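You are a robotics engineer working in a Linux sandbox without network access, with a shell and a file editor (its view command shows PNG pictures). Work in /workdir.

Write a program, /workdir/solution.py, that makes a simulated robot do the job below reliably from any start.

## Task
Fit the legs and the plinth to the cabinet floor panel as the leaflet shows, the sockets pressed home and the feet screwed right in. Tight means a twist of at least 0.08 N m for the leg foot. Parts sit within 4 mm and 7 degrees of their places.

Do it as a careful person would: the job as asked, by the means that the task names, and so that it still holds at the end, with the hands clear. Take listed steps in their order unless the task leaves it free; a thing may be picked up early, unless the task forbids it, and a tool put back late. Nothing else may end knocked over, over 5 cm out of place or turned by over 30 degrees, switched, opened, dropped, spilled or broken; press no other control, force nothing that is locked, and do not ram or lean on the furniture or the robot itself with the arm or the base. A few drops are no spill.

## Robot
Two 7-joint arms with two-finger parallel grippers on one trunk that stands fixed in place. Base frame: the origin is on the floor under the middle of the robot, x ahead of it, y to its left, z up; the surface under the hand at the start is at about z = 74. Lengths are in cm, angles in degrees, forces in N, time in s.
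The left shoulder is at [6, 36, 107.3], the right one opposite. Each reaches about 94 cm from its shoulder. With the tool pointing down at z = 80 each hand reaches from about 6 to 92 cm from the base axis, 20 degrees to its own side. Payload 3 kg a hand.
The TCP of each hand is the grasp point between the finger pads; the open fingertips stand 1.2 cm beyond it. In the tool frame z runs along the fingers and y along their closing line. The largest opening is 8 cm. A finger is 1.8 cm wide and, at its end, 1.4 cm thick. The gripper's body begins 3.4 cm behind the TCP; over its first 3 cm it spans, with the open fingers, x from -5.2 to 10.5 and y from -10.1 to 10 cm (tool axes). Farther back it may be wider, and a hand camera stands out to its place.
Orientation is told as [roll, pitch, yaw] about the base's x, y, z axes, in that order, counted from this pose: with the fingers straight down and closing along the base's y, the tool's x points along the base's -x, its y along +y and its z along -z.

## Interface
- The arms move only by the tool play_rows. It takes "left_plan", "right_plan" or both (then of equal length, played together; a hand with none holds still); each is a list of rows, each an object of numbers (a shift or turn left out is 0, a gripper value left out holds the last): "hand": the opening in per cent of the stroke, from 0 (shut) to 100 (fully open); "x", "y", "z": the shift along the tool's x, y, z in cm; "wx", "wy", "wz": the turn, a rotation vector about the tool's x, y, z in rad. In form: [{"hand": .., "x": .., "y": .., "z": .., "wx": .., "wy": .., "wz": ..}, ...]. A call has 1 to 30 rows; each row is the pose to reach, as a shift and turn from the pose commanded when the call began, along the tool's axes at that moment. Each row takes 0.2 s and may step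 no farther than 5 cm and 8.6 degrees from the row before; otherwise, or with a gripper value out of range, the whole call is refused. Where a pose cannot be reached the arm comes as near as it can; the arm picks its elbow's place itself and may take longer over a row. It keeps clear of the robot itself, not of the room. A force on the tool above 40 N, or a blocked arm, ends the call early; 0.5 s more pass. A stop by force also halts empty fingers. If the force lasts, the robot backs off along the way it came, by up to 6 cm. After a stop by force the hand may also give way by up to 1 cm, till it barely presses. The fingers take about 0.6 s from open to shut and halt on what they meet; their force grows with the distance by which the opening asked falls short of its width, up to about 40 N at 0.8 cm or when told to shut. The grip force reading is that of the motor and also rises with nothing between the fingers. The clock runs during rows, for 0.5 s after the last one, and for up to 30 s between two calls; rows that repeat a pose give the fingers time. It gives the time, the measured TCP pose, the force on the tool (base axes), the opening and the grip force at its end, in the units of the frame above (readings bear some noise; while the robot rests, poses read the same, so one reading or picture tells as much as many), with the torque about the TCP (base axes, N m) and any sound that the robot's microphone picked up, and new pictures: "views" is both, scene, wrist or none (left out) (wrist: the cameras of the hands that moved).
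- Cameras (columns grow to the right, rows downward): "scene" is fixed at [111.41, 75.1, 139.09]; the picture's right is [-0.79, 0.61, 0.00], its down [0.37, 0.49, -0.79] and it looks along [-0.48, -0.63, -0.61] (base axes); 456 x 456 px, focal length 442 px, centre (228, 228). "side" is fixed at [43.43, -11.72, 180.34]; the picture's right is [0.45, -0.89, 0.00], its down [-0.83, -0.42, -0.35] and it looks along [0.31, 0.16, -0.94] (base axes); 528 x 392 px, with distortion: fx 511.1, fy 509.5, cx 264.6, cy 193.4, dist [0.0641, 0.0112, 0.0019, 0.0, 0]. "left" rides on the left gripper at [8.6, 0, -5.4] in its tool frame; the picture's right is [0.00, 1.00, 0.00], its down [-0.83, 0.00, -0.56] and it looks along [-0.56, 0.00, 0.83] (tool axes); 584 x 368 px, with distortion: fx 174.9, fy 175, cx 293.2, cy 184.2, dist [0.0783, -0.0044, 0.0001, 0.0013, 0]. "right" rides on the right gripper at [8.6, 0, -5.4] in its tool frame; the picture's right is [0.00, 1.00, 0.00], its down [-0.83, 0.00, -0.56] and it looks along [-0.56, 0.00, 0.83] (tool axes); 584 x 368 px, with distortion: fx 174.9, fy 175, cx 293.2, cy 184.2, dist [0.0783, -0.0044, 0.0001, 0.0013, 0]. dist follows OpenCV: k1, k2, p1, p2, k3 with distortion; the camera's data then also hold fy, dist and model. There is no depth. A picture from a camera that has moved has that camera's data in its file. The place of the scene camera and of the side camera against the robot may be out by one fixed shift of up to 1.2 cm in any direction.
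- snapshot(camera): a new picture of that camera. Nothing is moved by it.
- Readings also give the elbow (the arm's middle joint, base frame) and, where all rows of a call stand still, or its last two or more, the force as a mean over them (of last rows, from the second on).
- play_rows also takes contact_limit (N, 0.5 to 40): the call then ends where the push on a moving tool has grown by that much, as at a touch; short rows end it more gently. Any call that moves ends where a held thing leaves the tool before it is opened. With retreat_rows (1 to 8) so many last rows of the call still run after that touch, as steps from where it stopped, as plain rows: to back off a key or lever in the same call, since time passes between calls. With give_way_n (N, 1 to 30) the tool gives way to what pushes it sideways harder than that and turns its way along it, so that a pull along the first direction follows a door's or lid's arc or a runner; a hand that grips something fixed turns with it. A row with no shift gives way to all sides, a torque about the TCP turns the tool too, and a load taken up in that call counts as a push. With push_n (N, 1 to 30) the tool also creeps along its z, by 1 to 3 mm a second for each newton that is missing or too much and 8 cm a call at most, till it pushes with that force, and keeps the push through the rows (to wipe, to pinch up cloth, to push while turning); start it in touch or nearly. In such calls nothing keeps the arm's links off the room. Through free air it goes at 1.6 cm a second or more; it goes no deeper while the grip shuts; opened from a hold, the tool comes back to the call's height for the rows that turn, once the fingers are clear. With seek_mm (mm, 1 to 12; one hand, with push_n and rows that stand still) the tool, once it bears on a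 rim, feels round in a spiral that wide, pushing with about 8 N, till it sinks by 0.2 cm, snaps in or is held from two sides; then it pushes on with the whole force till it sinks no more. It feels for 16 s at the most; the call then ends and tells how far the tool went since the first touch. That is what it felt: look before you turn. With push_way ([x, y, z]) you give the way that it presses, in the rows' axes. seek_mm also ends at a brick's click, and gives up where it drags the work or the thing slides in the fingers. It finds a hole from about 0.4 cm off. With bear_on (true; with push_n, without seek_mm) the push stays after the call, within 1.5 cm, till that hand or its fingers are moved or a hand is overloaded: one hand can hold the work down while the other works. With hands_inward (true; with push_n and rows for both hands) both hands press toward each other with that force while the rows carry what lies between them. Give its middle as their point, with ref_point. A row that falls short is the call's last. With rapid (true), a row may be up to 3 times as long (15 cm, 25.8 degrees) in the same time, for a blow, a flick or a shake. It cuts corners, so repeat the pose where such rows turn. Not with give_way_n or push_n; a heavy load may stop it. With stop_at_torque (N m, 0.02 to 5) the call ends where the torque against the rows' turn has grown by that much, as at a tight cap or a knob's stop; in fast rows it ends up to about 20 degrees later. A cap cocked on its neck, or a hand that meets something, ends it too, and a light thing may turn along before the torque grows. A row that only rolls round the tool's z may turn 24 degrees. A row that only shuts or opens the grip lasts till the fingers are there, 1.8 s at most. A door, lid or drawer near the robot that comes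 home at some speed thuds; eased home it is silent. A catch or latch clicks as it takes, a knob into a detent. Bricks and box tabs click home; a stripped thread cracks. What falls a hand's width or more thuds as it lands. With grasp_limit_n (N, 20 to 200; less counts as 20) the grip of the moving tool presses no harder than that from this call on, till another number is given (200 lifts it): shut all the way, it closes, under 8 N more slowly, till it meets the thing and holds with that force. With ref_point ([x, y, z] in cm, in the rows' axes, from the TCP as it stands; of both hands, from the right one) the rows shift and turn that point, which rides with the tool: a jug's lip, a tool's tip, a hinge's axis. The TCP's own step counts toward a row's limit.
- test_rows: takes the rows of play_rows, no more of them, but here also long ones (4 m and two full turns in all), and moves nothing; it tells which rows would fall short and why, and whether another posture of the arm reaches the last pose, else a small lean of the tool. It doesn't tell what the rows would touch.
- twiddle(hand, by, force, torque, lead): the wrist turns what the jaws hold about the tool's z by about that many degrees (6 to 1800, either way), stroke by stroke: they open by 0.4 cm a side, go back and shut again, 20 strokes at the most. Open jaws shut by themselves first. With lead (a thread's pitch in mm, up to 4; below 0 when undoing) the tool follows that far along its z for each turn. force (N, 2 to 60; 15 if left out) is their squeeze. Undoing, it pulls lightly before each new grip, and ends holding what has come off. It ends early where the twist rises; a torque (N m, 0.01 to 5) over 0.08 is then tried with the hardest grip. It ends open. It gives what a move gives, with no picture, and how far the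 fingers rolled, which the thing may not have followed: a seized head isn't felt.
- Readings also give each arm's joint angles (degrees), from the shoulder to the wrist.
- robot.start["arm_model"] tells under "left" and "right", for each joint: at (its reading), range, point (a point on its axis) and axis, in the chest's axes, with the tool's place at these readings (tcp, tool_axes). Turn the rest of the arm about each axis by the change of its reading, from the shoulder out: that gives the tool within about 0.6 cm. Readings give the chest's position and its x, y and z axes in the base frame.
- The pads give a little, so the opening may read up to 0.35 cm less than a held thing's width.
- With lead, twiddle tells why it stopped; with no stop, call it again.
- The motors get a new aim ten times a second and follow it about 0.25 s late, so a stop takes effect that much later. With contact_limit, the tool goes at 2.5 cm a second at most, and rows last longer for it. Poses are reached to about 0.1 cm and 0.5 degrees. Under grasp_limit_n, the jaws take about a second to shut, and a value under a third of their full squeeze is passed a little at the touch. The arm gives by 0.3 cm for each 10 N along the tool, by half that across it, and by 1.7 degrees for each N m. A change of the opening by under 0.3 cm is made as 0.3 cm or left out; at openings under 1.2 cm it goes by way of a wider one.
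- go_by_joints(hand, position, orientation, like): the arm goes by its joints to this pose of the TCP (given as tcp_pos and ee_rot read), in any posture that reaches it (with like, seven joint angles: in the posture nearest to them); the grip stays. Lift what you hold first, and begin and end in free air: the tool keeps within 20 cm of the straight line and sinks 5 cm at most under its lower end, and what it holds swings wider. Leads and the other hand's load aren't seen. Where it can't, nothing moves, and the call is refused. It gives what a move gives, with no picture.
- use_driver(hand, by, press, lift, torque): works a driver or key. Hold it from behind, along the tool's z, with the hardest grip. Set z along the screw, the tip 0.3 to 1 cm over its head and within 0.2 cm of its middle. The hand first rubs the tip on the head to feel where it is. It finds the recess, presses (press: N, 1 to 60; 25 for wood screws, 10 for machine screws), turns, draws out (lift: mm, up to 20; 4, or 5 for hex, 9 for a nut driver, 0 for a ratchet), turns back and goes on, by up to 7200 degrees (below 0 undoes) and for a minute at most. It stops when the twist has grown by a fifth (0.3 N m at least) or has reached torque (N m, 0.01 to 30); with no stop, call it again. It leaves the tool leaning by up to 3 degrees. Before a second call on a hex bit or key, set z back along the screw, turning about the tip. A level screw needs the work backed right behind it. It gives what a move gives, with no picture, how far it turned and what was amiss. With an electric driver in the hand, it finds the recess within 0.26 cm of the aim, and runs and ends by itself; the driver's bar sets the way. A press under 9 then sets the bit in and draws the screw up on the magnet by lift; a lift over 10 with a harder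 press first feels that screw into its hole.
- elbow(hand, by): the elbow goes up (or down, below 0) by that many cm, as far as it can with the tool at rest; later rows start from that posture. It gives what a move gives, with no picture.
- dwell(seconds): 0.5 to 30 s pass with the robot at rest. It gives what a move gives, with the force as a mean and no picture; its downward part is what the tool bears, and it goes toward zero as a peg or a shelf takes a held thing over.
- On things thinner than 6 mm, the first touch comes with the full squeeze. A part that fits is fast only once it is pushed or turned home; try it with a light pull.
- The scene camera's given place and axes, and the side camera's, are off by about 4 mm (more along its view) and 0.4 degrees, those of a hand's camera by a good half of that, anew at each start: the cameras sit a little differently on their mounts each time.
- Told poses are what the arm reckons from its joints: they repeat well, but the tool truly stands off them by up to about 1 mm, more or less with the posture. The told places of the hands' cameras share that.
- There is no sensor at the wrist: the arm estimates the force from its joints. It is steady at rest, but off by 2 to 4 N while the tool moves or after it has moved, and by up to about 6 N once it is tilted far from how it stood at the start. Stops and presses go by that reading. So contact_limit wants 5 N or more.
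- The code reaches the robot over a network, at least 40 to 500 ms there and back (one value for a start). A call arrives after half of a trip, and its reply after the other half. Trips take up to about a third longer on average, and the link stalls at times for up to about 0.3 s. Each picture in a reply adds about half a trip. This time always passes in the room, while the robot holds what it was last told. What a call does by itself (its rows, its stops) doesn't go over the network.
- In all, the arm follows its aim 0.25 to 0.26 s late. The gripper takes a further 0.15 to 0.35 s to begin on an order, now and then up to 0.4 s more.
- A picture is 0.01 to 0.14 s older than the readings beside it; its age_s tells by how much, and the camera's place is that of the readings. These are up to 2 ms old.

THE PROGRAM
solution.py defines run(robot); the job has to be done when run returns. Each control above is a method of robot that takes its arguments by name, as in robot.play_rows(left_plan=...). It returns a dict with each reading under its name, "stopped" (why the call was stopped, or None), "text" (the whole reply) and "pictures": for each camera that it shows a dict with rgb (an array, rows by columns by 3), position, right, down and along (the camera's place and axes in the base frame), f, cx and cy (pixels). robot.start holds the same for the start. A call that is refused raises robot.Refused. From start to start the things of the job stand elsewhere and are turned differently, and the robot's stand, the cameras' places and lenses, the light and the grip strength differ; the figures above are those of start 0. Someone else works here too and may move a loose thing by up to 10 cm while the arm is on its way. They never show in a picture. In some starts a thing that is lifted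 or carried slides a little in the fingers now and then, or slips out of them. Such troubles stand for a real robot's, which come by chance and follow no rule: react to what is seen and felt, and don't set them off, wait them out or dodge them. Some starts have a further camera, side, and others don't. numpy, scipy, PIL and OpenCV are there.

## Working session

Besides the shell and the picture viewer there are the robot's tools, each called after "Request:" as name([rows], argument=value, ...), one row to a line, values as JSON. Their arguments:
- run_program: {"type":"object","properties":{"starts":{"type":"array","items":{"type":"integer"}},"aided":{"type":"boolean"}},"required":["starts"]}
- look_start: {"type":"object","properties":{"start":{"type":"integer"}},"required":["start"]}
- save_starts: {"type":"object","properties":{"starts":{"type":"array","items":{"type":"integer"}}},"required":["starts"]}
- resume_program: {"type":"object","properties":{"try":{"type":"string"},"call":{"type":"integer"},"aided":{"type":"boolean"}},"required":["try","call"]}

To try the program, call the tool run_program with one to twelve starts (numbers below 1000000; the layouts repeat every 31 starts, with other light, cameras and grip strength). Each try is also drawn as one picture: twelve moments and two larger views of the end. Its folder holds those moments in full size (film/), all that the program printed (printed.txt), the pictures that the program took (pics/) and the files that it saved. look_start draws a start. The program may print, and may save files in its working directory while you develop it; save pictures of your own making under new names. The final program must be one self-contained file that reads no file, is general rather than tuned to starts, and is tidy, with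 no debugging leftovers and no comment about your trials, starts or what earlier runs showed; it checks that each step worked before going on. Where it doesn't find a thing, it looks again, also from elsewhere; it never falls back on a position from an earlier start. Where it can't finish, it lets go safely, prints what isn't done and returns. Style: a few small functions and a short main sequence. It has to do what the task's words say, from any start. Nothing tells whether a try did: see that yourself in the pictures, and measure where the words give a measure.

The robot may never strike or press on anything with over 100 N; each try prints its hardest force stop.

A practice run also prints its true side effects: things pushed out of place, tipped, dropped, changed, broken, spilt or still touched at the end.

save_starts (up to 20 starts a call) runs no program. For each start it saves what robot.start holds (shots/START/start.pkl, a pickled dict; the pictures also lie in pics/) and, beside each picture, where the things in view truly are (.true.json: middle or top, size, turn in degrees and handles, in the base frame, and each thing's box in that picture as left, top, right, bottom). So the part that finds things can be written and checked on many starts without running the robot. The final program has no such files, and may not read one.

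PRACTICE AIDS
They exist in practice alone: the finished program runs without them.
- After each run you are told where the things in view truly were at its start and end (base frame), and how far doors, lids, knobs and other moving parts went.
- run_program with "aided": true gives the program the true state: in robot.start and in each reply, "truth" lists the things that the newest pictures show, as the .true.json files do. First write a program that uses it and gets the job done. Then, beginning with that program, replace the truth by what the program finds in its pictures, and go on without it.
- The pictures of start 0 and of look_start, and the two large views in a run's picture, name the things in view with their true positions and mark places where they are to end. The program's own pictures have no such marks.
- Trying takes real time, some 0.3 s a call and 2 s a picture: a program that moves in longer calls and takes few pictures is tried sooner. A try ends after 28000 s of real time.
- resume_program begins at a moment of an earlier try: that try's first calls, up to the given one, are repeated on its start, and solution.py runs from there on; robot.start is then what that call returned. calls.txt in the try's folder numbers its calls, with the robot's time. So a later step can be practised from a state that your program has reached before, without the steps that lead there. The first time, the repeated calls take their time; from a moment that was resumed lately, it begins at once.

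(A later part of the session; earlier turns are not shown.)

```bash
cd /workdir; cat src/c_arm.py src/d_bench.py
```

```text
# ---------------------------------------------------------------- moving

class Upset(Exception):
    """A step did not go as it should."""


class Stuck(Exception):
    """A step cannot be done, and trying again will not help."""


class Arm:
    """One arm, moved to poses of the base frame."""
    STRETCH, HAND_LENGTH, WRIST_OFFSET, STIFFNESS = 71.9, 20.7, 8.8, 24

    def __init__(self, robot, name):
        self.robot, self.name = robot, name
        self.side = 1 if name == 'left' else -1
        self.shoulder = np.add(robot.start['chest position'], robot.start['arm_model'][name]['point'][0])
        self.rest = tool((56, 8 + 61 * self.side, 104))
        self.camera = Camera()
        self.load, self.held = None, None  # the part in the jaws, and its pose in the tool's frame
        self.widths = (0, 0)  # between which the jaws stand while they hold it
        self.sounds = ''
        self.goal, self.mishaps = self.rest, []  # where the hand was last sent, and where steps went wrong
        self.note(robot.start)

    def note(self, reply):
        """Take in the readings of a reply."""
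        self.reply = reply
        self.pose = frame(reply[f'{self.name}_tcp_pos'])
        self.pose[:3, :3] = Rotation.from_euler('xyz', reply[f'{self.name}_ee_rot'], degrees=True).as_matrix()
        self.pose = self.pose @ FINGERS_DOWN
        self.width = reply[f'{self.name}_gripper_width']
        self.force = np.array(reply[f'{self.name}_ft_force'])
        self.wound = abs(reply[f'{self.name}_joint angles'][2]) > 75  # the elbow has drifted far aside
        self.sounds += str(reply.get('heard', ''))

    def bearing(self, at):
        return np.degrees(np.arctan2(*(at - self.shoulder)[1::-1]))

    def slack(self, pose):
        """How much farther the arm could stretch at this pose."""
        wrist = place(pose, -self.HAND_LENGTH * UP) - self.shoulder
        along = wrist @ pose[:3, 2]
        return self.STRETCH - np.hypot(along, np.sqrt(wrist @ wrist - along ** 2) - self.WRIST_OFFSET)

    def leant(self, pose):
        """The pose, with the wrist leant back toward the shoulder if it is out of reach."""
        back = np.radians(2) * unit(np.cross(UP, self.shoulder - pose[:3, 3]))
        for _ in range(15):
            if self.slack(pose) < 0.3:
                pose = nudged(pose, np.r_[0, 0, 0, back], pose[:3, 3])
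        return pose

    def split(self, pose):
        """A pose as place, lean (a rotation vector) and the wrist's roll from its mid-range."""
        swing = unit(np.cross(-UP, pose[:3, 2])) * np.degrees(np.arccos(np.clip(-pose[2, 2], -1, 1)))
        level = Rotation.from_rotvec(-swing, degrees=True).as_matrix() @ (pose @ FINGERS_DOWN)[:3, :3]
        return np.r_[pose[:3, 3], swing[:2], wrap(heading(level) - self.bearing(pose[:3, 3]) + 45 * self.side)]

    def join(self, six):
        pose = tool(six[:3], six[5] + self.bearing(six[:3]) - 45 * self.side)
        return nudged(pose, np.radians([0, 0, 0, six[3], six[4], 0]), six[:3])

    def way(self, start, goals, step=4.5):
        """Poses from the start through the goals, in steps short enough for a row."""
        poses = []
        for a, b in itertools.pairwise(map(self.split, [start, *goals])):
            count, excess = norm((b - a)[:3]) / step, np.inf
            while excess > 1:
                stretch = [self.join(six) for six in np.linspace(a, b, int(count) + 2)]
                excess = max(angle_between(*pair) for pair in itertools.pairwise(stretch)) / 7.5
                count = (int(count) + 1) * excess
            poses += stretch[1:]
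        return poses

    def rows(self, poses, width=None):
        rows = []
        for pose in poses:
            change = inv(self.pose) @ pose
            numbers = np.r_[change[:3, 3], Rotation.from_matrix(change[:3, :3]).as_rotvec()]
            rows.append(dict(zip(('x', 'y', 'z', 'wx', 'wy', 'wz'), numbers.tolist())))
            if width is not None:
                rows[-1]['hand'] = min(100.0, width / 0.08)
        return {f'{self.name}_plan': rows}

    def play(self, poses, width=None, **options):
        """Play one call of rows; false if it ended early."""
        self.note(self.robot.play_rows(**self.rows(poses, width), **options))
        return not self.reply['stopped'] and not any('out of reach' in key for key in self.reply)

    def go(self, *goals, step=4.5, **options):
        poses, self.goal = self.way(self.pose, goals, step), goals[-1]
        return all(self.play(poses[i:i + 20], **options) for i in range(0, len(poses), 20))

    def must_go(self, *goals, **options):
        if not self.go(*goals, **options):
            why = str(self.reply['stopped'] or 'out of reach').split(';')[0]
            raise Upset(f'the {self.name} hand did not get there: {why}')

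    def unwind(self):
        """At the resting place, bring the elbow back over the line from shoulder to hand."""
        self.note(self.robot.go_by_joints(hand=self.name, position=self.rest[:3, 3].tolist(), orientation=[0, 0, 0],
                                          like=[-25, 10, 0, 120, 0, 55, -25]))

    def over(self, pose):
        return self.pose[2, 3] - pose[2, 3]

    def lower(self, goal):
        """Go down slowly till something is touched twice at one height; gives how far short that is."""
        for _ in range(6):
            before = self.pose
            if self.go(goal, step=0.4, contact_limit=8) or self.over(before) > -0.12:
                break
        return self.over(goal)

    def press(self, force, poses=(), **options):
        """Bear straight down with a force, standing still or while going through the poses."""
        self.play(poses or [self.pose] * 10, push_n=force, push_way=(-self.pose[2, :3]).tolist(), **options)

    def ease(self):
        """Take the push off the tool."""
        for _ in range(2):
            if self.force[2] > 4:
                self.go(raised(self.pose, self.force[2] / self.STIFFNESS))

    def holds(self):
        return self.widths[0] < self.width < self.widths[1]

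    def grip(self, width):
        self.play([self.pose] * 2, width)

    def screw(self):
        """Turn a foot in by some strokes; true once it is tight."""
        self.note(self.robot.twiddle(hand=self.name, by=900, force=15, lead=4, torque=0.2))
        return 'torque asked' in str(self.reply['stopped'])

    def look(self):
        return View(self.robot.snapshot(camera=self.name)['pictures'][self.name], self.camera)

    def fingers(self):
        return [('finger', self.pose @ frame(yaw=yaw) @ frame((0, self.width / 2, 0))) for yaw in (0, 180)]


def hand_points(opening):
    """Points on the fingers, the gripper's body and the wrist, in the tool's frame."""
    fingers = [(x, side * (opening / 2 + out * (1.4 + 0.33 * (1.2 - z))), z) for x in (-0.9, 0, 0.9)
               for side in (1, -1) for out in (0, 0.5, 1) for z in (1.2, 0, -1.2, -2.4)]
    xs, ys = np.linspace(-5.2, 10.5, 12), np.linspace(-10.1, 10.1, 15)
    body = [(x, y, z) for x in xs for y in ys for z in (-3.4, -6.5, -10)
            if z == -3.4 or x in xs[[0, -1]] or y in ys[[0, -1]]]
    wrist = [(7 * np.cos(a), 7 * np.sin(a), z) for a in np.arange(0, 6.2, 0.3) for z in (-14, -18, -22, -26)]
    return np.array(fingers + body + wrist)
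# ---------------------------------------------------------------- the bench

ROUNDS = ((72, 32, 105), (68, 24, 108), (76, 40, 104))  # where to look from: ahead, beside the panel, height


class Part:
    """A part: loose, with its pose in the base frame, or on a leg, with its pose on the panel."""

    def __init__(self, kind, pose):
        self.kind, self.pose = kind, pose
        self.leg, self.handled, self.done = None, False, False


class Bench:
    """The two arms and all that is known of the things before them."""
    MAP = Grid(0.3, [TRAY_TOP])

    def __init__(self, robot):
        self.arms = [Arm(robot, 'left'), Arm(robot, 'right')]
        self.panel = None
        self.parts = []
        self.ground = np.full(self.MAP.points.shape[:2], TRAY_TOP, np.float32)
        self.table = np.zeros(self.ground.shape, bool)  # where the bare table has been seen

    def where(self, part):
        return part.pose if part.leg is None else self.panel @ part.pose

    def fitted(self, kind, leg):
        return next((part for part in self.parts if (part.kind, part.leg) == (kind, leg)), None)

    def loose(self, kind):
        """The loose parts of a kind; if some lie on the panel, where they are in the way, only those."""
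        loose = [part for part in self.parts if (part.kind, part.leg) == (kind, None)]
        return [part for part in loose if over_panel(self.panel, part.pose[:3, 3])] or loose

    def things(self, *without):
        """Kind and pose of the parts that are not in a hand."""
        without += tuple(arm.load for arm in self.arms)
        return [(part.kind, self.where(part)) for part in self.parts if part not in without]

    def heights(self, margin, *without):
        """A map of the highest thing within a margin of each cell."""
        panel = [] if self.panel is None else [('panel', self.panel)]
        return self.MAP.heights(self.things(*without) + panel, margin, self.ground)

    def clearance(self, heights, pose, points):
        """How far the points, held at the pose, stay above a map of heights."""
        points = place(pose, points)
        return (points[:, 2] - heights[self.MAP.cells(points)]).min()

    def free_spots(self, part):
        """Level places with room for a part, one about the panel and one before each arm."""
        floor, room = self.heights(0, part), 0
        for level in (TABLE, PANEL_TOP, TRAY_TOP)[:2 if part.kind == 'tube' else 3]:  # a tray's holes would tip a tube
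            flat = np.pad((abs(floor - level) < 0.1) & (self.table | (level > TABLE)), 1)
            room += ndimage.distance_transform_edt(flat, self.MAP.size)[1:-1, 1:-1].clip(max=12)
        free = room > (7.5 if part.kind == 'tube' else 4.5)
        spots = np.c_[self.MAP.points[free][:, 0, :2], floor[free]]
        aims = [self.panel[:3, 3]] + [arm.shoulder + (58, 0, -30) for arm in self.arms]
        return [spots[(norm(spots - aim, axis=1) - 2 * room[free]).argmin()] for aim in aims if free.any()]

    def travel(self, arm, goal, width=None):
        """Take a hand and its load up, over all that is in the way, and down to the goal."""
        points, heights = hand_points(8), self.heights(1.5)
        if arm.load:
            points = np.vstack([points, place(arm.held, points_of(arm.load.kind))])
        level = max(pose[2, 3] - self.clearance(heights, pose, points) + 3 for pose in arm.way(arm.pose, [goal], 1.5))
        up, over = (arm.leant(raised(pose, max(level - pose[2, 3], 0))) for pose in (arm.pose, goal))
        if norm((goal - arm.pose)[:2, 3]) > 1 or angle_between(goal, arm.pose) > 3 or level < goal[2, 3]:
            arm.must_go(up, over, width=width)
        if level > goal[2, 3]:
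            arm.must_go(goal, step=1.2, width=width)

    def park(self, arm):
        if norm(arm.pose - arm.rest) > 0.5:
            self.travel(arm, arm.rest, width=8)
            arm.unwind()

    def make_way(self, arm):
        """Get an arm ready for work, with the other one out of its way."""
        for other in self.arms:
            if other is not arm or arm.wound:
                self.park(other)

    def look_from(self, arm, at, yaw):
        """Take a picture from a place, or from as near to it as the arm gets."""
        pose = tool(at, yaw)
        while arm.slack(pose) < 1:
            pose = shifted(pose, unit(arm.shoulder - pose[:3, 3]) * (1, 1, 0))
        self.make_way(arm)
        with contextlib.suppress(Upset):
            self.travel(arm, arm.leant(raised(pose, max(3 - self.clearance(self.heights(1.5), pose, hand_points(8)), 0))))
        return arm.look()

    def look_across(self, arm, pose):
        """A picture of a place of work with the hand turned by a quarter: one picture alone ranges poorly."""
        yaw = heading(pose @ FINGERS_DOWN) - np.copysign(90, arm.split(pose)[5])
        return self.look_from(arm, (*pose[:2, 3], SAFE_LEVEL + 2), yaw)

    def look_round(self, x, aside, height):
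        """Pictures of the bench left and right of the panel, each from four sides."""
        return [self.look_from(arm, (x + ahead, self.panel[1, 3] + (aside + out) * arm.side, height), yaw * arm.side)
                for arm in self.arms for ahead, out, yaw in ((0, -13, 60), (0, 2, 0), (2, 14, -65), (8, 2, -175))]

    def look_closely(self, at):
        """Pictures of a spot from close by, from four sides."""
        arm = min(self.arms, key=lambda arm: norm(arm.shoulder - at))
        return [self.look_from(arm, at + 9 * UP, yaw * arm.side) for yaw in (90, 0, -90, -175)]

    def find_panel(self):
        """Find the bare panel, and set up both hand cameras on its holes. Gives the pictures."""
        left = self.arms[0]
        views = []
        for x, y in ((70, 14), (76, 0), (70, 30), (62, 10)):
            views.append(self.look_from(left, (x, y, 106), 0))
            self.panel, score = spot_panel(views)
            if score > 0.75:
                break
        else:
            self.panel = None
            raise Upset('the panel was not found')
        for arm in self.arms:
            for x, y, z, yaw in ((-3, 2, 17, 70), (-3, 4, 20, 0), (-3, 7, 17, -75), (-6, 2, 17, -170)):
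                views.append(self.look_from(arm, place(self.panel, np.array([x, y * arm.side, z])), yaw * arm.side))
        self.panel = spot_panel(views)[0]
        views += self.look_round(*ROUNDS[0])
        rough, self.panel = self.panel, None
        for x, y in ((0, 0), (0, 1.3), (0, -1.3), (1.3, 0), (-1.3, 0)):
            panel, quality = calibrate(views, shifted(rough, (x, y, 0)))
            if quality > 0.7:
                self.panel = panel
                return views
        raise Upset("the panel's holes were not made out")

    def follow_panel(self, views, hiding=()):
        """Refine the panel's pose by its holes and sockets; gives how well they were met."""
        def measure(panel, reach):
            standing = [(part.kind, panel @ part.pose) for part in self.parts if part.leg is not None]
            return [edges(view, 'socket' if self.fitted('socket', leg) else 'holes', at, reach,
                          [other for other in standing if norm(other[1] - at) > 0.1] + list(hiding), ground=PANEL_TOP)
                    for view in views for leg in range(4) for at in [panel @ seat('socket', leg, 0)]]

        def swung(turn, x, y):
            start = self.panel @ frame((x, y, 0), turn) @ frame((-x, -y, 0))
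            return fit(measure, start, (0.5, 0.5, 0.01, 0, 0, 2))
        panel, quality = swung(0, 0, 0)
        if quality < 0.75:  # work on a leg may have swung the panel round it
            other = max((swung(turn, *leg) for turn in (3, -3, 6, -6) for leg in LEGS), key=lambda found: found[1])
            panel, quality = other if other[1] > 0.83 else (panel, quality)
        if quality > 0.5:
            self.panel = panel
        return quality

    def refind_panel(self, arm):
        """Find the panel again after it has moved. Gives the pictures."""
        views = []
        for x, y, yaw in ((-2, 2, 0), (2, 6, -75), (4, 0, -170), (0, -4, 70)):
            views.append(self.look_from(arm, self.panel[:3, 3] + (x, y * arm.side, 28), yaw * arm.side))
            panel, score = spot_panel(views)
            if len(views) > 1 and score > 0.6:
                before, self.panel = self.panel, panel
                if self.follow_panel(views) > 0.6:
                    return views
                self.panel = before
        raise Upset('the panel was not found again')

    def sight(self, part, view, earlier):
        """Refine where a part stands; gives how far that is from where it was thought to be."""
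        views = [view, *earlier]
        if part.leg is not None and self.follow_panel(views) < 0.4:
            raise Upset('the panel is not where it was')
        before = self.where(part)
        if part.leg is None:
            pose, quality = best_fit(views, part.kind, before, self.things(part), (1, 1, 0.02, 0.1, 0.1, 8))
        else:
            pose, quality = fit_part(views, part.kind, before, self.things(part), FIXED)
        if quality < 0.45 or part.kind == 'tube' and fit_part([view], 'tube', pose, self.things(part), FIXED)[1] < 0.5:
            raise Upset(f'a {part.kind} is not where it was')
        part.pose = pose if part.leg is None else inv(self.panel) @ pose
        return norm((pose - before)[:3, 3])

    def tube_top_offset(self, view, leg, hiding):
        """How far the top of a fitted tube stands off the axis of its leg."""
        tube = self.fitted('tube', leg)
        if not tube:
            return np.zeros(3)
        pose, others = self.where(tube), self.things(tube) + hiding
        leaning, quality = fit(lambda at, reach: [edges(view, 'tube', at, reach, others)],
                               pose, (0.03, 0.03, 0.01, 1.5, 1.5, 0), reaches=(0.4, 0.4, 0.2, 0.2))
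        return (place(leaning, 11.6 * UP) - place(pose, 11.6 * UP)) * (1, 1, 0) * (quality > 0.5)

    def sits(self, part, views):
        """How well the pictures show a part where it should be."""
        pose, quality = fit_part(views, part.kind, self.where(part), self.things(part), FIXED)
        return quality * (norm((pose - self.where(part))[:3, 3]) < 0.45)

    def inspect(self, arm, part):
        """See whether a part sits in its place on the panel, if need be from several sides."""
        view = arm.look()
        if self.follow_panel([view]) > 0.45 and self.sits(part, [view]) > 0.5:
            return True
        return self.sits(part, self.refind_panel(arm)) > 0.45

    def still_there(self, part, views):
        """Whether a part is where it was; a fitted one is, unless a picture sees through its place."""
        if part.leg is None:
            return not part.handled and self.sits(part, views) > 0.55
        spot = middle(part.kind, self.where(part)) + UP * (part.kind == 'foot')
        return self.sits(part, views) > 0.4 or sum(view.bare(spot, self.panel) for view in views) < 2

    def askew(self, clip, views):
        """Whether a fitted clip has swung round on its tube."""
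        poses = [self.where(clip) @ frame(yaw=yaw) for yaw in range(0, 360, 15)]
        scores = [fit_part(views, 'clip', pose, self.things(clip), FIXED)[1] for pose in poses]
        return max(scores) > scores[0] + 0.07

    def plinth_offset(self, arm, plinth):
        """How far the fitted plinth stands off the panel's middle, seen from behind with both ends in sight."""
        views = [self.look_from(arm, place(self.panel, np.array([x, 0, 23])), heading(self.panel)) for x in (5, 9)]
        if self.follow_panel(views) < 0.6:
            raise Upset('the panel is not where it was')
        pose, quality = fit_part(views, 'plinth', self.where(plinth), self.things(plinth), (0.1, 1, 0.05, 0.1, 0.1, 1))
        if quality < 0.45:
            raise Upset('the plinth is not where it was')
        return (inv(self.panel) @ pose)[1, 3]

    def missing(self):
        return sum(spec.count for spec in KINDS.values()) - len(self.parts)

    def add(self, found):
        """List new parts. One that stands beside its tray, not in it, stands on the table."""
        for kind, pose in found:
            if pose[2, 2] > 0.99 and pose[2, 3] < 74.6 and self.ground[self.MAP.cells(pose[None, :3, 3])] == TABLE:
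                pose[2, 3] = TABLE
            self.parts.append(Part(kind, pose))

    def search(self, views):
        """List the parts that are missing: many as they were laid out, the last two however they lie."""
        if self.missing() > 2:
            self.add(find_parts(views, self.panel, LAID_OUT, self.things()))
        if self.missing() in (1, 2):
            count = len(self.parts)
            self.add(find_parts(views, self.panel, LAID_OUT + FALLEN, self.things(), 0.3))
            close = [view for part in self.parts[count:] for view in self.look_closely(middle(part.kind, part.pose))]
            del self.parts[count:]
            if close:
                self.add(find_parts(views + close, self.panel, LAID_OUT + FALLEN, self.things()))

    def take_stock(self):
        """Find the panel and all parts, looking again from elsewhere for those that are missing."""
        views = self.find_panel() if self.panel is None else self.refind_panel(self.arms[0]) + self.look_round(*ROUNDS[0])
        self.map_ground(views)
        self.parts = [part for part in self.parts if self.still_there(part, views)]
        for clip in filter(None, (self.fitted('clip', leg) for leg in (0, 1))):
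            clip.done = not self.askew(clip, views)
        self.search(views)
        for place_to_look in ROUNDS[1:]:
            if self.missing():
                self.search(self.look_round(*place_to_look))

    def map_ground(self, views):
        """Map the table, the trays on it, and the slope of whatever stands behind them."""
        cells = self.MAP.points[..., 0, :]
        blue, low_blue = np.array([[view.sample(view.blue / (view.light + 0.4), at) for view in views]
                                   for at in (cells, cells + (TABLE - TRAY_TOP) * UP)])
        self.table = (low_blue > 0.13).any(0)
        seen_past = (blue > -0.1) & [view.bare(cells, self.panel) for view in views]
        trays = np.uint8(ndimage.binary_opening((blue < -0.2).any(0) & ~seen_past.any(0), np.ones((3, 3))))
        for outline in cv2.findContours(trays, cv2.RETR_EXTERNAL, cv2.CHAIN_APPROX_SIMPLE)[0]:
            cv2.fillConvexPoly(trays, cv2.convexHull(outline), int(cv2.contourArea(outline) > 200))
        behind = ~self.table & (trays == 0) & ~over_panel(self.panel, cells) & (cells[..., 0] > 85)
        slope = 1.8 * self.MAP.size * ndimage.binary_opening(behind, np.ones((15, 45))).cumsum(0)
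        self.ground = np.float32(np.where(trays, TRAY_TOP, TABLE + slope))
```

```bash
cd /workdir; cat src/e_plan.py src/f_steps.py
```

```text
# ---------------------------------------------------------------- planning

HOVER = 6  # height over a grip from which the hand takes a look
ROOM = 1.1  # how much wider than a part the jaws open
TUBE_GRIP = 9.3 * UP  # where a lying tube is taken to stand it up
Move = namedtuple('Move', 'cost arm part grasp leg')


def grasps(kind):
    """The ways to hold a part for fitting: tool poses in its frame, each with what speaks against it."""
    spec = KINDS[kind]
    yaws = {'clip': (90, -90), 'plinth': (90, -90), 'socket': range(0, 360, 30)}.get(kind, range(0, 360, 15))
    spots = {'clip': [(0.86, 0)], 'plinth': [(0, 0), (0, 2), (0, 4)]}.get(kind, [(0, 0)])
    backs = {'socket': (0, 0.4, 0.8), 'foot': (0, 0.4, 0.8), 'clip': (0, 0.3)}.get(kind, [0])
    for tilt in sorted({sign * tilt for tilt in spec.tilts for sign in (1, -1)}):
        height = spec.tips + 1.2 * np.cos(np.radians(tilt)) + 0.9 * abs(np.sin(np.radians(tilt)))
        for yaw, (x, y), back in itertools.product(yaws, spots, backs):
            on_corners = kind == 'socket' and yaw % 60 > 0
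            yield tool((x, y, height), yaw, tilt) @ frame(-back * UP), y / 3 + on_corners + 4 * back


def pinches(part):
    """The ways to merely pick a part up as it lies: tool poses in its frame, their cost and their width."""
    points = points_of(part.kind)
    spots = [TUBE_GRIP, 6 * UP, 3 * UP, UP] if part.kind == 'tube' else [points.mean(0)]
    for spot, yaw, tilt, back in itertools.product(spots, range(0, 360, 10), range(-50, 51, 10), (0, 0.5, 1)):
        grasp = inv(part.pose) @ tool(place(part.pose, spot), yaw, tilt) @ frame(-back * UP)
        _, across, along = place(inv(grasp), points).T
        line, width = abs(grasp[:3, 1]), 2 * abs(across).max()
        askew = line[2] + line[:2].min() * (part.kind in ('socket', 'clip'))
        if along.min() > -3.2 and width < (4.6 if part.kind == 'tube' else 7.4):
            yield grasp, 15 * askew + 4 * back, np.ceil(2 * width) / 2


def rater(bench, arm, width, rise, without):
    """A function that tells how awkward a pose of the hand is: inf if out of reach or obstructed."""
    points, near, far = hand_points(width + ROOM), bench.heights(0.3, *without), bench.heights(1.2, *without)

    def rate(pose):
        if pose[2, 2] > -np.cos(np.radians(55)) or bench.clearance(near, pose, points) < 0.05:
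            return np.inf
        slack, roll = min(arm.slack(pose), arm.slack(raised(pose, rise))), arm.split(pose)[5]
        if slack < 0.1 or abs(roll) > 161:
            return np.inf
        strain = max(1.5 - slack, 0) + max(abs(roll) - 145, 0) / 10 + 5 * (lean(pose) > 33 and abs(roll) > 90)
        failed = sum(norm((pose - bad)[:2, 3]) < 5 and angle_between(pose, bad) < 25 for bad in arm.mishaps)
        return ((lean(pose) / 20) ** 2 + ((roll - 45 * arm.side) / 150) ** 2 + strain + 3 * failed
                + (bench.clearance(far, pose, points) < 0))
    return rate


def seat_rater(bench, arm, kind, leg):
    """A function that gives, for a grasp, the cost and the turn of the best way onto a leg."""
    spec = KINDS[kind]
    below = [part for part in bench.parts if part.leg == leg and kind != 'plinth']
    rate = rater(bench, arm, spec.grip[1], spec.entry - spec.release + spec.hover, below)
    seats = {turn: bench.panel @ seat(kind, leg, spec.release) @ frame(yaw=turn) for turn in range(0, 360, spec.period)}
    known = {}

    def cost(pose):
        key = pose.round(2).tobytes()
        return known[key] if key in known else known.setdefault(key, rate(pose))
    return lambda grasp: min((cost(at @ grasp), turn) for turn, at in seats.items())


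def direct_move(bench, kind, leg, sources):
    """The easiest way for one arm to bring one of the sources to a leg."""
    moves, options = [Move(np.inf, None, None, None, leg)], list(grasps(kind))
    for arm in bench.arms:
        at_seat = seat_rater(bench, arm, kind, leg)
        for part in sources:
            below = [other for other in bench.parts if other.leg == part.leg and other.leg is not None]
            rate, pose = rater(bench, arm, KINDS[kind].grip[1], HOVER, [part, *below]), bench.where(part)
            costs = ((grasp, cost + rate(pose @ grasp)) for grasp, cost in options)
            moves += [Move(cost + at_seat(grasp)[0], arm, part, grasp, leg) for grasp, cost in costs if cost < np.inf]
    return min(moves, key=lambda move: move.cost)


def next_move(bench, kind, leg, later):
    """The next move toward filling a leg: straight there, or first onto a later leg for the other arm."""
    loose, waiting = bench.loose(kind), [part for part in bench.parts if part.kind == kind and part.leg in later]
    relay = kind in ('tube', 'foot')
    best = direct_move(bench, kind, leg, loose + waiting * relay)
    for stop in later if relay and best.cost > 2.5 else ():
        if not bench.fitted(kind, stop):
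            stand_in = Part(kind, seat(kind, stop, KINDS[kind].release))
            stand_in.leg = stop
            first = direct_move(bench, kind, stop, loose)
            cost = first.cost + direct_move(bench, kind, leg, [stand_in]).cost + 2
            best = min(best, first._replace(cost=cost), key=lambda move: move.cost)
    return best


def landing(part, grasp, spots, rate):
    """The cost and the pose of the best way to set a held part down, as upright as may be.

    A tube is either stood up or laid flat, turned so that it can be stood up the next time.
    """
    tube, options = part.kind == 'tube', [(np.inf, None)]
    upright = np.degrees(np.arctan2(-grasp[2, 0], -grasp[2, 2]))
    for tilt in (upright, upright + 90, upright - 90) if tube else range(-50, 51, 10):
        lying = tool((0, 0, 0), 0, tilt) @ inv(grasp)
        lying = shifted(lying, [*-middle(part.kind, lying)[:2], -corners_of(part.kind, lying)[:, 2].min()])
        over = np.degrees(np.arccos(np.clip(lying[2, 2], -1, 1)))
        for pose in (frame(spot, yaw) @ lying for spot in spots for yaw in range(0, 360, 30)):
            slanted = tool(place(pose, TUBE_GRIP), heading(pose @ frame(pitch=-90)), -42)
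            later = rate(slanted) if tube and over > 45 else 2 * pose[0, 2]
            options.append((rate(pose @ grasp) + (over / 15) ** 2 + later + abs(pose[1, 3] - spots[0][1]) / 8, pose))
    return min(options, key=lambda option: option[0])


def turning_move(bench, kind):
    """The best way to pinch a part that lies badly and to set it down better."""
    moves = []
    for arm, part in itertools.product(bench.arms, bench.loose(kind)):
        rate = functools.cache(functools.partial(rater, bench, arm, rise=HOVER, without=[part]))
        options = [(cost + rate(width)(part.pose @ grasp), grasp, width) for grasp, cost, width in pinches(part)]
        spots = bench.free_spots(part)
        for cost, grasp, width in sorted(options, key=lambda option: option[0])[:100]:
            if cost < np.inf:
                more, pose = landing(part, grasp, spots, rate(width))
                moves.append((cost + more, arm, part, grasp, (0.5, width), pose))
    cost, *move = min(moves, key=lambda move: move[0], default=[np.inf])
    if cost == np.inf:
        raise Upset(f'no {kind} was found that a hand can bring to its place')
    return move


def upright_grasp(bench, part, options):
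    """The arm and the grasp, out of the options, that suit a part on a leg best."""
    rated = []
    for arm in bench.arms:
        rate = rater(bench, arm, KINDS[part.kind].grip[1], 4, [other for other in bench.parts if other.leg == part.leg])
        for grasp in options:
            pose = bench.where(part) @ grasp
            rated.append((rate(pose) + abs(arm.split(pose)[5]) / 60, arm, grasp))
    cost, arm, grasp = min(rated, key=lambda option: option[0])
    if cost == np.inf:
        raise Upset(f'no hand gets at a fitted {part.kind}')
    return arm, grasp


def pull_needed(bench):
    """How far the panel has to come toward the robot for upright hands to reach all of the work."""
    spots = [seat('foot', leg, 21) for leg in range(4)] + [seat('plinth', 0, 18)]

    def slack(pull):
        poses = [shifted(bench.panel, (-pull, 0, 0)) @ spot @ FINGERS_DOWN for spot in spots]
        return min(max(arm.slack(pose) for arm in bench.arms) for pose in poses)
    pull = next((pull for pull in np.arange(0, 15, 0.25) if slack(pull) > (1.5 if pull < 4.5 else 0.8)), 0)
    return pull if pull > 1.25 else 0
# ---------------------------------------------------------------- taking and carrying

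def approach(bench, arm, part, grasp, grip=None):
    """Bring the open hand over a part, looking at it on the way down, and go down to the grasp."""
    long = part.kind == 'plinth'  # only a picture from higher up shows both its ends
    height = max(20 if long else HOVER, SAFE_LEVEL + 2 - (bench.where(part) @ grasp)[2, 3])
    arm.widths = grip or KINDS[part.kind].grip
    bench.make_way(arm)
    views = [bench.look_across(arm, part.pose @ grasp)] if (part.kind, part.leg) == ('tube', None) else []
    bench.travel(arm, arm.leant(raised(bench.where(part) @ grasp, height)), width=arm.widths[1] + ROOM)
    for _ in range(4):
        view = arm.look()
        if bench.sight(part, view, views) < 0.5 and height < HOVER + 2:
            break
        views, height = views + [view] * long, HOVER
        arm.must_go(raised(bench.where(part) @ grasp, HOVER), step=1.2)
    goal = bench.where(part) @ grasp
    arm.must_go(shifted(goal, 4 * unit(UP - goal[2, 1] * goal[:3, 1])), step=1.2)  # square to the closing line
    if arm.lower(goal) > 0.6:
        raise Upset(f'the hand met something on its way down to a {part.kind}')


def pick(bench, arm, part, grasp, grip=None):
    part.handled = True
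    approach(bench, arm, part, grasp, grip)
    arm.grip(0)
    if not arm.holds():
        raise Upset(f'the jaws did not close on a {part.kind} as they should')
    part.pose, part.leg, part.done = bench.where(part), None, False
    miss = place(inv(arm.pose), (part.pose @ grasp)[:3, 3]) * (1, 0, 1)
    arm.load, arm.held = part, shifted(inv(grasp), miss)
    arm.must_go(raised(arm.pose, 3.2), step=0.8)


def check_plinth(arm, view):
    """See that the plinth has not slid down or tipped in the jaws; the camera looks along its top."""
    sags = 14.5 - place(inv(arm.pose @ arm.held), plinth_top(view))[:, 2]
    arm.held = arm.held @ frame(-np.clip(sags.mean(), -0.5, 3) * UP)
    if sags.max() > 0.9:
        raise Upset('the plinth has slid in the jaws')


def check_load(bench, arm, view):
    """Measure how the part sits in the jaws, where it may have slid down or aside."""
    kind, before = arm.load.kind, arm.pose @ arm.held
    others = bench.things() + arm.fingers()

    def best(shape, starts, freedom, pivot, reaches=(0.4, 0.3, 0.2, 0.2)):
        def measure(at, reach):
            return [edges(view, shape, at, reach, others + [(kind, at)] * (shape != kind), rows=330)]
        return max((fit(measure, start, freedom, pivot, reaches, fewest=12) for start in starts),
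                   key=lambda found: found[1] - 0.05 * norm((before - found[0])[:3, 3]))
    jaws = frame(arm.pose[:3, 3], heading(arm.pose @ frame(yaw=90)) - 90)
    play, slides = (0.06, 0.07 if kind == 'tube' else 0.03, 0.3, 0.1, 0.7, 0.2), np.arange(0, 2.5, 0.3)
    pose, quality = best(kind, [raised(before, -slid) for slid in slides[::2]], play, jaws)
    if quality < 0.7 and kind != 'tube':
        starts = [shifted(before, aside * jaws[:3, 0] - slid * UP) for aside in np.arange(-1, 1.1, 0.25) for slid in slides]
        other = best(kind, starts, (0.12, *play[1:]), jaws, (0.2, 0.15, 0.1, 0.1))
        pose, quality = other if other[1] > quality + 0.2 * (kind != 'clip') else (pose, quality)
    if kind == 'tube':
        pose = raised(pose, (before - pose)[2, 3])
        starts = [raised(pose, -slid) @ frame(yaw=turn) for slid in slides[::2] for turn in range(0, 60, 12)]
        end = best('spigot', starts, (0.1, 0.1, 0.3, 0, 0, 8), None)[0]
        pose = raised(pose, (end - pose)[2, 3]) @ frame(yaw=heading(end) - heading(pose))
    if quality > 0.5:
        arm.held = inv(arm.pose) @ pose
    return quality


def line_up(bench, arm, leg):
    """Carry the load over its leg and sight both. Gives the hand's pose with the load at height 0."""
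    kind = arm.load.kind
    low = KINDS[kind].entry + KINDS[kind].hover
    height = max(low, SAFE_LEVEL + 1 - PANEL_TOP) if kind in ('tube', 'plinth') else low

    def origin():
        turn = seat_rater(bench, arm, kind, leg)(inv(arm.held))[1]
        return bench.panel @ seat(kind, leg, 0) @ frame(yaw=turn) @ inv(arm.held)
    refound = False
    for _ in range(5):
        before, hover = bench.panel, raised(origin(), height)
        if kind == 'tube':  # so that the spigot does not show against the dark socket
            hover = shifted(hover, hover[:3, 0] * (-4, -4, 0))
        bench.travel(arm, arm.leant(hover))
        view, hiding = arm.look(), [(kind, arm.pose @ arm.held)]
        if not arm.holds():
            raise Upset(f'a {kind} has slipped out of the jaws')
        if kind == 'plinth':
            check_plinth(arm, view)
        elif height == low:
            check_load(bench, arm, view)
        if bench.follow_panel([view], hiding) < 0.5 and not refound:
            bench.refind_panel(arm)
            refound = True
        elif height == low and norm(bench.panel - before) < 1:
            return shifted(origin(), bench.tube_top_offset(view, leg, hiding) * (kind in ('clip', 'foot')))
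        height = low
    raise Upset(f'a {kind} could not be lined up with its place')


def let_go(arm):
    """Open the jaws and draw the hand straight up."""
    arm.ease()
    arm.grip(min(arm.width + 1.4, 8))
    arm.load = None
    arm.go(arm.leant(raised(arm.pose, 5)), step=1.2)


def put_back(bench, arm):
    """Set the load down where it was taken; a tube goes on a free spot, and the plinth beside its stand."""
    part = arm.load
    if part.kind == 'tube':
        cost, pose = landing(part, inv(arm.held), bench.free_spots(part), rater(bench, arm, arm.width, HOVER, []))
        part.pose = pose if cost < np.inf else part.pose
    spot = part.pose @ frame((-6 * (part.kind == 'plinth'), 0, 0)) @ inv(arm.held)
    bench.travel(arm, arm.leant(raised(spot, 6)))
    arm.lower(raised(spot, TABLE - TRAY_TOP))
    let_go(arm)


def turn_over(bench, kind):
    """Take a part that no hand can fit as it lies, and set it down more upright on a free spot."""
    arm, part, grasp, grip, pose = turning_move(bench, kind)
    pick(bench, arm, part, grasp, grip)
    part.pose = pose
    put_back(bench, arm)


# ---------------------------------------------------------------- fitting

def sink(arm, origin, height):
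    """Go straight down till the load is at a height or bears; gives the height reached."""
    arm.lower(raised(arm.pose, height - arm.over(origin)))
    return arm.over(origin)


def feel_way(arm, origin):
    """Feel round for the opening with the load on its rim; gives the height reached."""
    arm.press(8, seek_mm=6)
    return arm.over(origin)


def seat_socket(arm, origin):
    """Press till the pegs snap in. Once they are in the holes, the socket must not be lifted."""
    if sink(arm, origin, 0.7) > 1.8:
        return False
    arm.sounds = ''
    for _ in range(4):
        arm.press(30, give_way_n=3)
        entered = arm.over(origin) < 0.6
        if entered and 'snap' not in arm.sounds:
            arm.go(raised(arm.pose, -0.3), raised(arm.pose, -0.3))
        arm.ease()
        if 'snap' in arm.sounds:
            return True
        if entered:
            arm.grip(arm.width + 1)
            arm.go(raised(arm.pose, 0.2))
            arm.grip(0)
        else:
            feel_way(arm, origin)
    if arm.over(origin) < 0.8:
        let_go(arm)
        raise Stuck('a socket does not snap home')
    return False


def seat_tube(arm, origin):
    """Lower the tube; while it bears on the socket, turn it to and fro till the spigot drops in."""
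    def turned(angle):
        return nudged(arm.pose, np.radians([0, 0, 0, 0, 0, angle]), (arm.pose @ arm.held)[:3, 3])
    for sweep in (9, -18, 40, -40, -22):
        if sink(arm, origin, 0.2) < 1.4:
            break
        angles = np.linspace(0, sweep, int(abs(sweep) / 1.5) + 1)
        arm.press(6, [turned(angle) for angle in angles], stop_at_torque=0.15)
        if arm.reply['stopped']:
            arm.go(turned(-2 * np.sign(sweep)))
    arm.press(12)
    return arm.over(origin) < 1.2


def seat_clip(arm, origin):
    """Take the ring down the tube as far as the hand can follow; it slides the rest by itself.

    Once the ring is over the tube it must not be lifted, or it may take the tube along.
    """
    if sink(arm, origin, 10.5) > 11.4:
        feel_way(arm, origin)
        arm.ease()
    if arm.over(origin) > 11.6:
        return False
    if sink(arm, origin, KINDS['clip'].release) > 9:
        arm.press(10, [arm.pose] * 5, give_way_n=3)
    return True


def seat_foot(arm, origin):
    """Stand the stud in the mouth of the thread."""
    return sink(arm, origin, 11.1) < 11.7 or feel_way(arm, origin) < 11.7


def seat_plinth(arm, origin):
    """Slide the channels down over the clips' tabs till the plinth stands on the panel.

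    What is met above the channels' mouths is not felt round on, for that would turn the clips.
    """
    if 0.7 < sink(arm, origin, -0.7) < 2.7:
        feel_way(arm, origin)
        sink(arm, origin, -0.7)
    return arm.over(origin) < 0.7


SEATERS = {'socket': seat_socket, 'tube': seat_tube, 'clip': seat_clip, 'foot': seat_foot, 'plinth': seat_plinth}


def put_on(bench, arm, leg):
    """Fit the load to a leg, let go and see that it sits there."""
    part, spec = arm.load, KINDS[arm.load.kind]
    for _ in range(3):
        origin = line_up(bench, arm, leg)
        arm.must_go(arm.leant(raised(origin, spec.entry + 3)), step=1.2)
        arm.lower(raised(origin, spec.entry + 0.6))
        if SEATERS[part.kind](arm, origin):
            part.leg, part.pose = leg, seat(part.kind, leg, spec.release if part.kind == 'foot' else spec.home)
            let_go(arm)
            if not bench.inspect(arm, part):
                raise Upset(f'a {part.kind} does not sit in its place')
            part.done = part.kind not in FINISHERS
            return
        arm.ease()
        arm.must_go(arm.leant(raised(origin, spec.entry + 3)), step=0.8)
    raise Upset(f'a {part.kind} did not go into its place')


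def pull_panel(bench):
    """Slide the panel nearer by one of its rear legs, if the hands do not reach all of the work."""
    pull, handles = pull_needed(bench), [part for part in bench.parts if part.leg in (2, 3)]
    if pull and handles:
        handle = max(handles, key=lambda part: part.pose[2, 3])
        arm, grasp = upright_grasp(bench, handle, [grasp for grasp, _ in grasps(handle.kind) if lean(grasp) < 1])
        approach(bench, arm, handle, grasp)
        arm.grip(0)
        arm.go(shifted(arm.pose, (-pull, 0, 0)), step=0.4)
        bench.panel = shifted(bench.panel, (-pull, 0, 0))
        let_go(arm)
        bench.refind_panel(arm)


def fit_parts(bench, kind, legs):
    for index, leg in enumerate(legs):
        while not bench.fitted(kind, leg):
            pull_panel(bench)
            move = next_move(bench, kind, leg, legs[index + 1:])
            if move.cost == np.inf:
                turn_over(bench, kind)
                raise Upset(f'a {kind} lay badly and had to be turned over')
            pick(bench, move.arm, move.part, move.grasp)
            put_on(bench, move.arm, move.leg)


def screw_in(bench, foot):
    """Turn a foot in till it is tight, and see that it has gone right down."""
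    pull_panel(bench)
    arm, grasp = upright_grasp(bench, foot, [tool(2.9 * UP, yaw) for yaw in range(0, 360, 15)])
    approach(bench, arm, foot, grasp)
    tight = any(arm.screw() for _ in range(6))
    let_go(arm)
    if not tight:
        raise Upset('a foot does not come tight')
    before, foot.pose = foot.pose, seat('foot', foot.leg, KINDS['foot'].home)
    foot.done = bench.inspect(arm, foot)
    if not foot.done:
        foot.pose = before
        raise Upset('a foot is tight but not right down')


def centre_plinth(bench, plinth):
    """Shift the plinth along, its clips swinging with it, till its ends are flush with the panel's sides."""
    arm, grasp = upright_grasp(bench, plinth, [grasp for grasp, _ in grasps('plinth')])
    for _ in range(5):
        offset = bench.plinth_offset(arm, plinth)
        plinth.done = abs(offset) < 0.16
        if plinth.done:
            return
        approach(bench, arm, plinth, grasp)
        arm.grip(0)
        arm.go(shifted(arm.pose, -offset * bench.panel[:3, 1]), step=0.1)
        let_go(arm)
    raise Stuck('the plinth does not come to the middle')


FINISHERS = {'foot': screw_in, 'plinth': centre_plinth}


# ---------------------------------------------------------------- the job

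LEAFLET = {'socket': (2, 3, 0, 1), 'tube': (0, 1, 2, 3), 'clip': (1, 0), 'foot': (0, 1, 2, 3), 'plinth': (0,)}


def assemble(bench):
    """Go through the leaflet, from wherever the work stands."""
    bench.take_stock()
    for kind, legs in LEAFLET.items():
        fit_parts(bench, kind, legs)
        for part in (bench.fitted(kind, leg) for leg in legs):
            if kind in FINISHERS and not part.done:
                FINISHERS[kind](bench, part)


def clear_hands(bench):
    """Set down what a hand still holds, and park both hands."""
    for arm in sorted(bench.arms, key=lambda arm: -norm(arm.pose - arm.rest)):
        with contextlib.suppress(Upset, arm.robot.Refused):
            if arm.load and arm.holds():
                arm.ease()
                put_back(bench, arm)
        with contextlib.suppress(Upset, arm.robot.Refused):
            if arm.load or arm.pose[2, 3] < SAFE_LEVEL + 2:
                let_go(arm)
            bench.park(arm)


def run(robot):
    bench = Bench(robot)
    for _ in range(8):
        try:
            assemble(bench)
            break
        except Stuck as trouble:
            print(f'Stopping: {trouble}.')
            break
        except (Upset, ValueError, robot.Refused) as trouble:
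            print(f'Trouble: {trouble}.')
            for arm in bench.arms:
                arm.mishaps.append(arm.goal)
        finally:
            clear_hands(bench)
    undone = [f'{count} x {kind}' for kind, spec in KINDS.items()
              if (count := spec.count - sum(part.done for part in bench.parts if part.kind == kind))]
    print('Not done: ' + ', '.join(undone) if undone else 'The legs and the plinth are fitted.')
```

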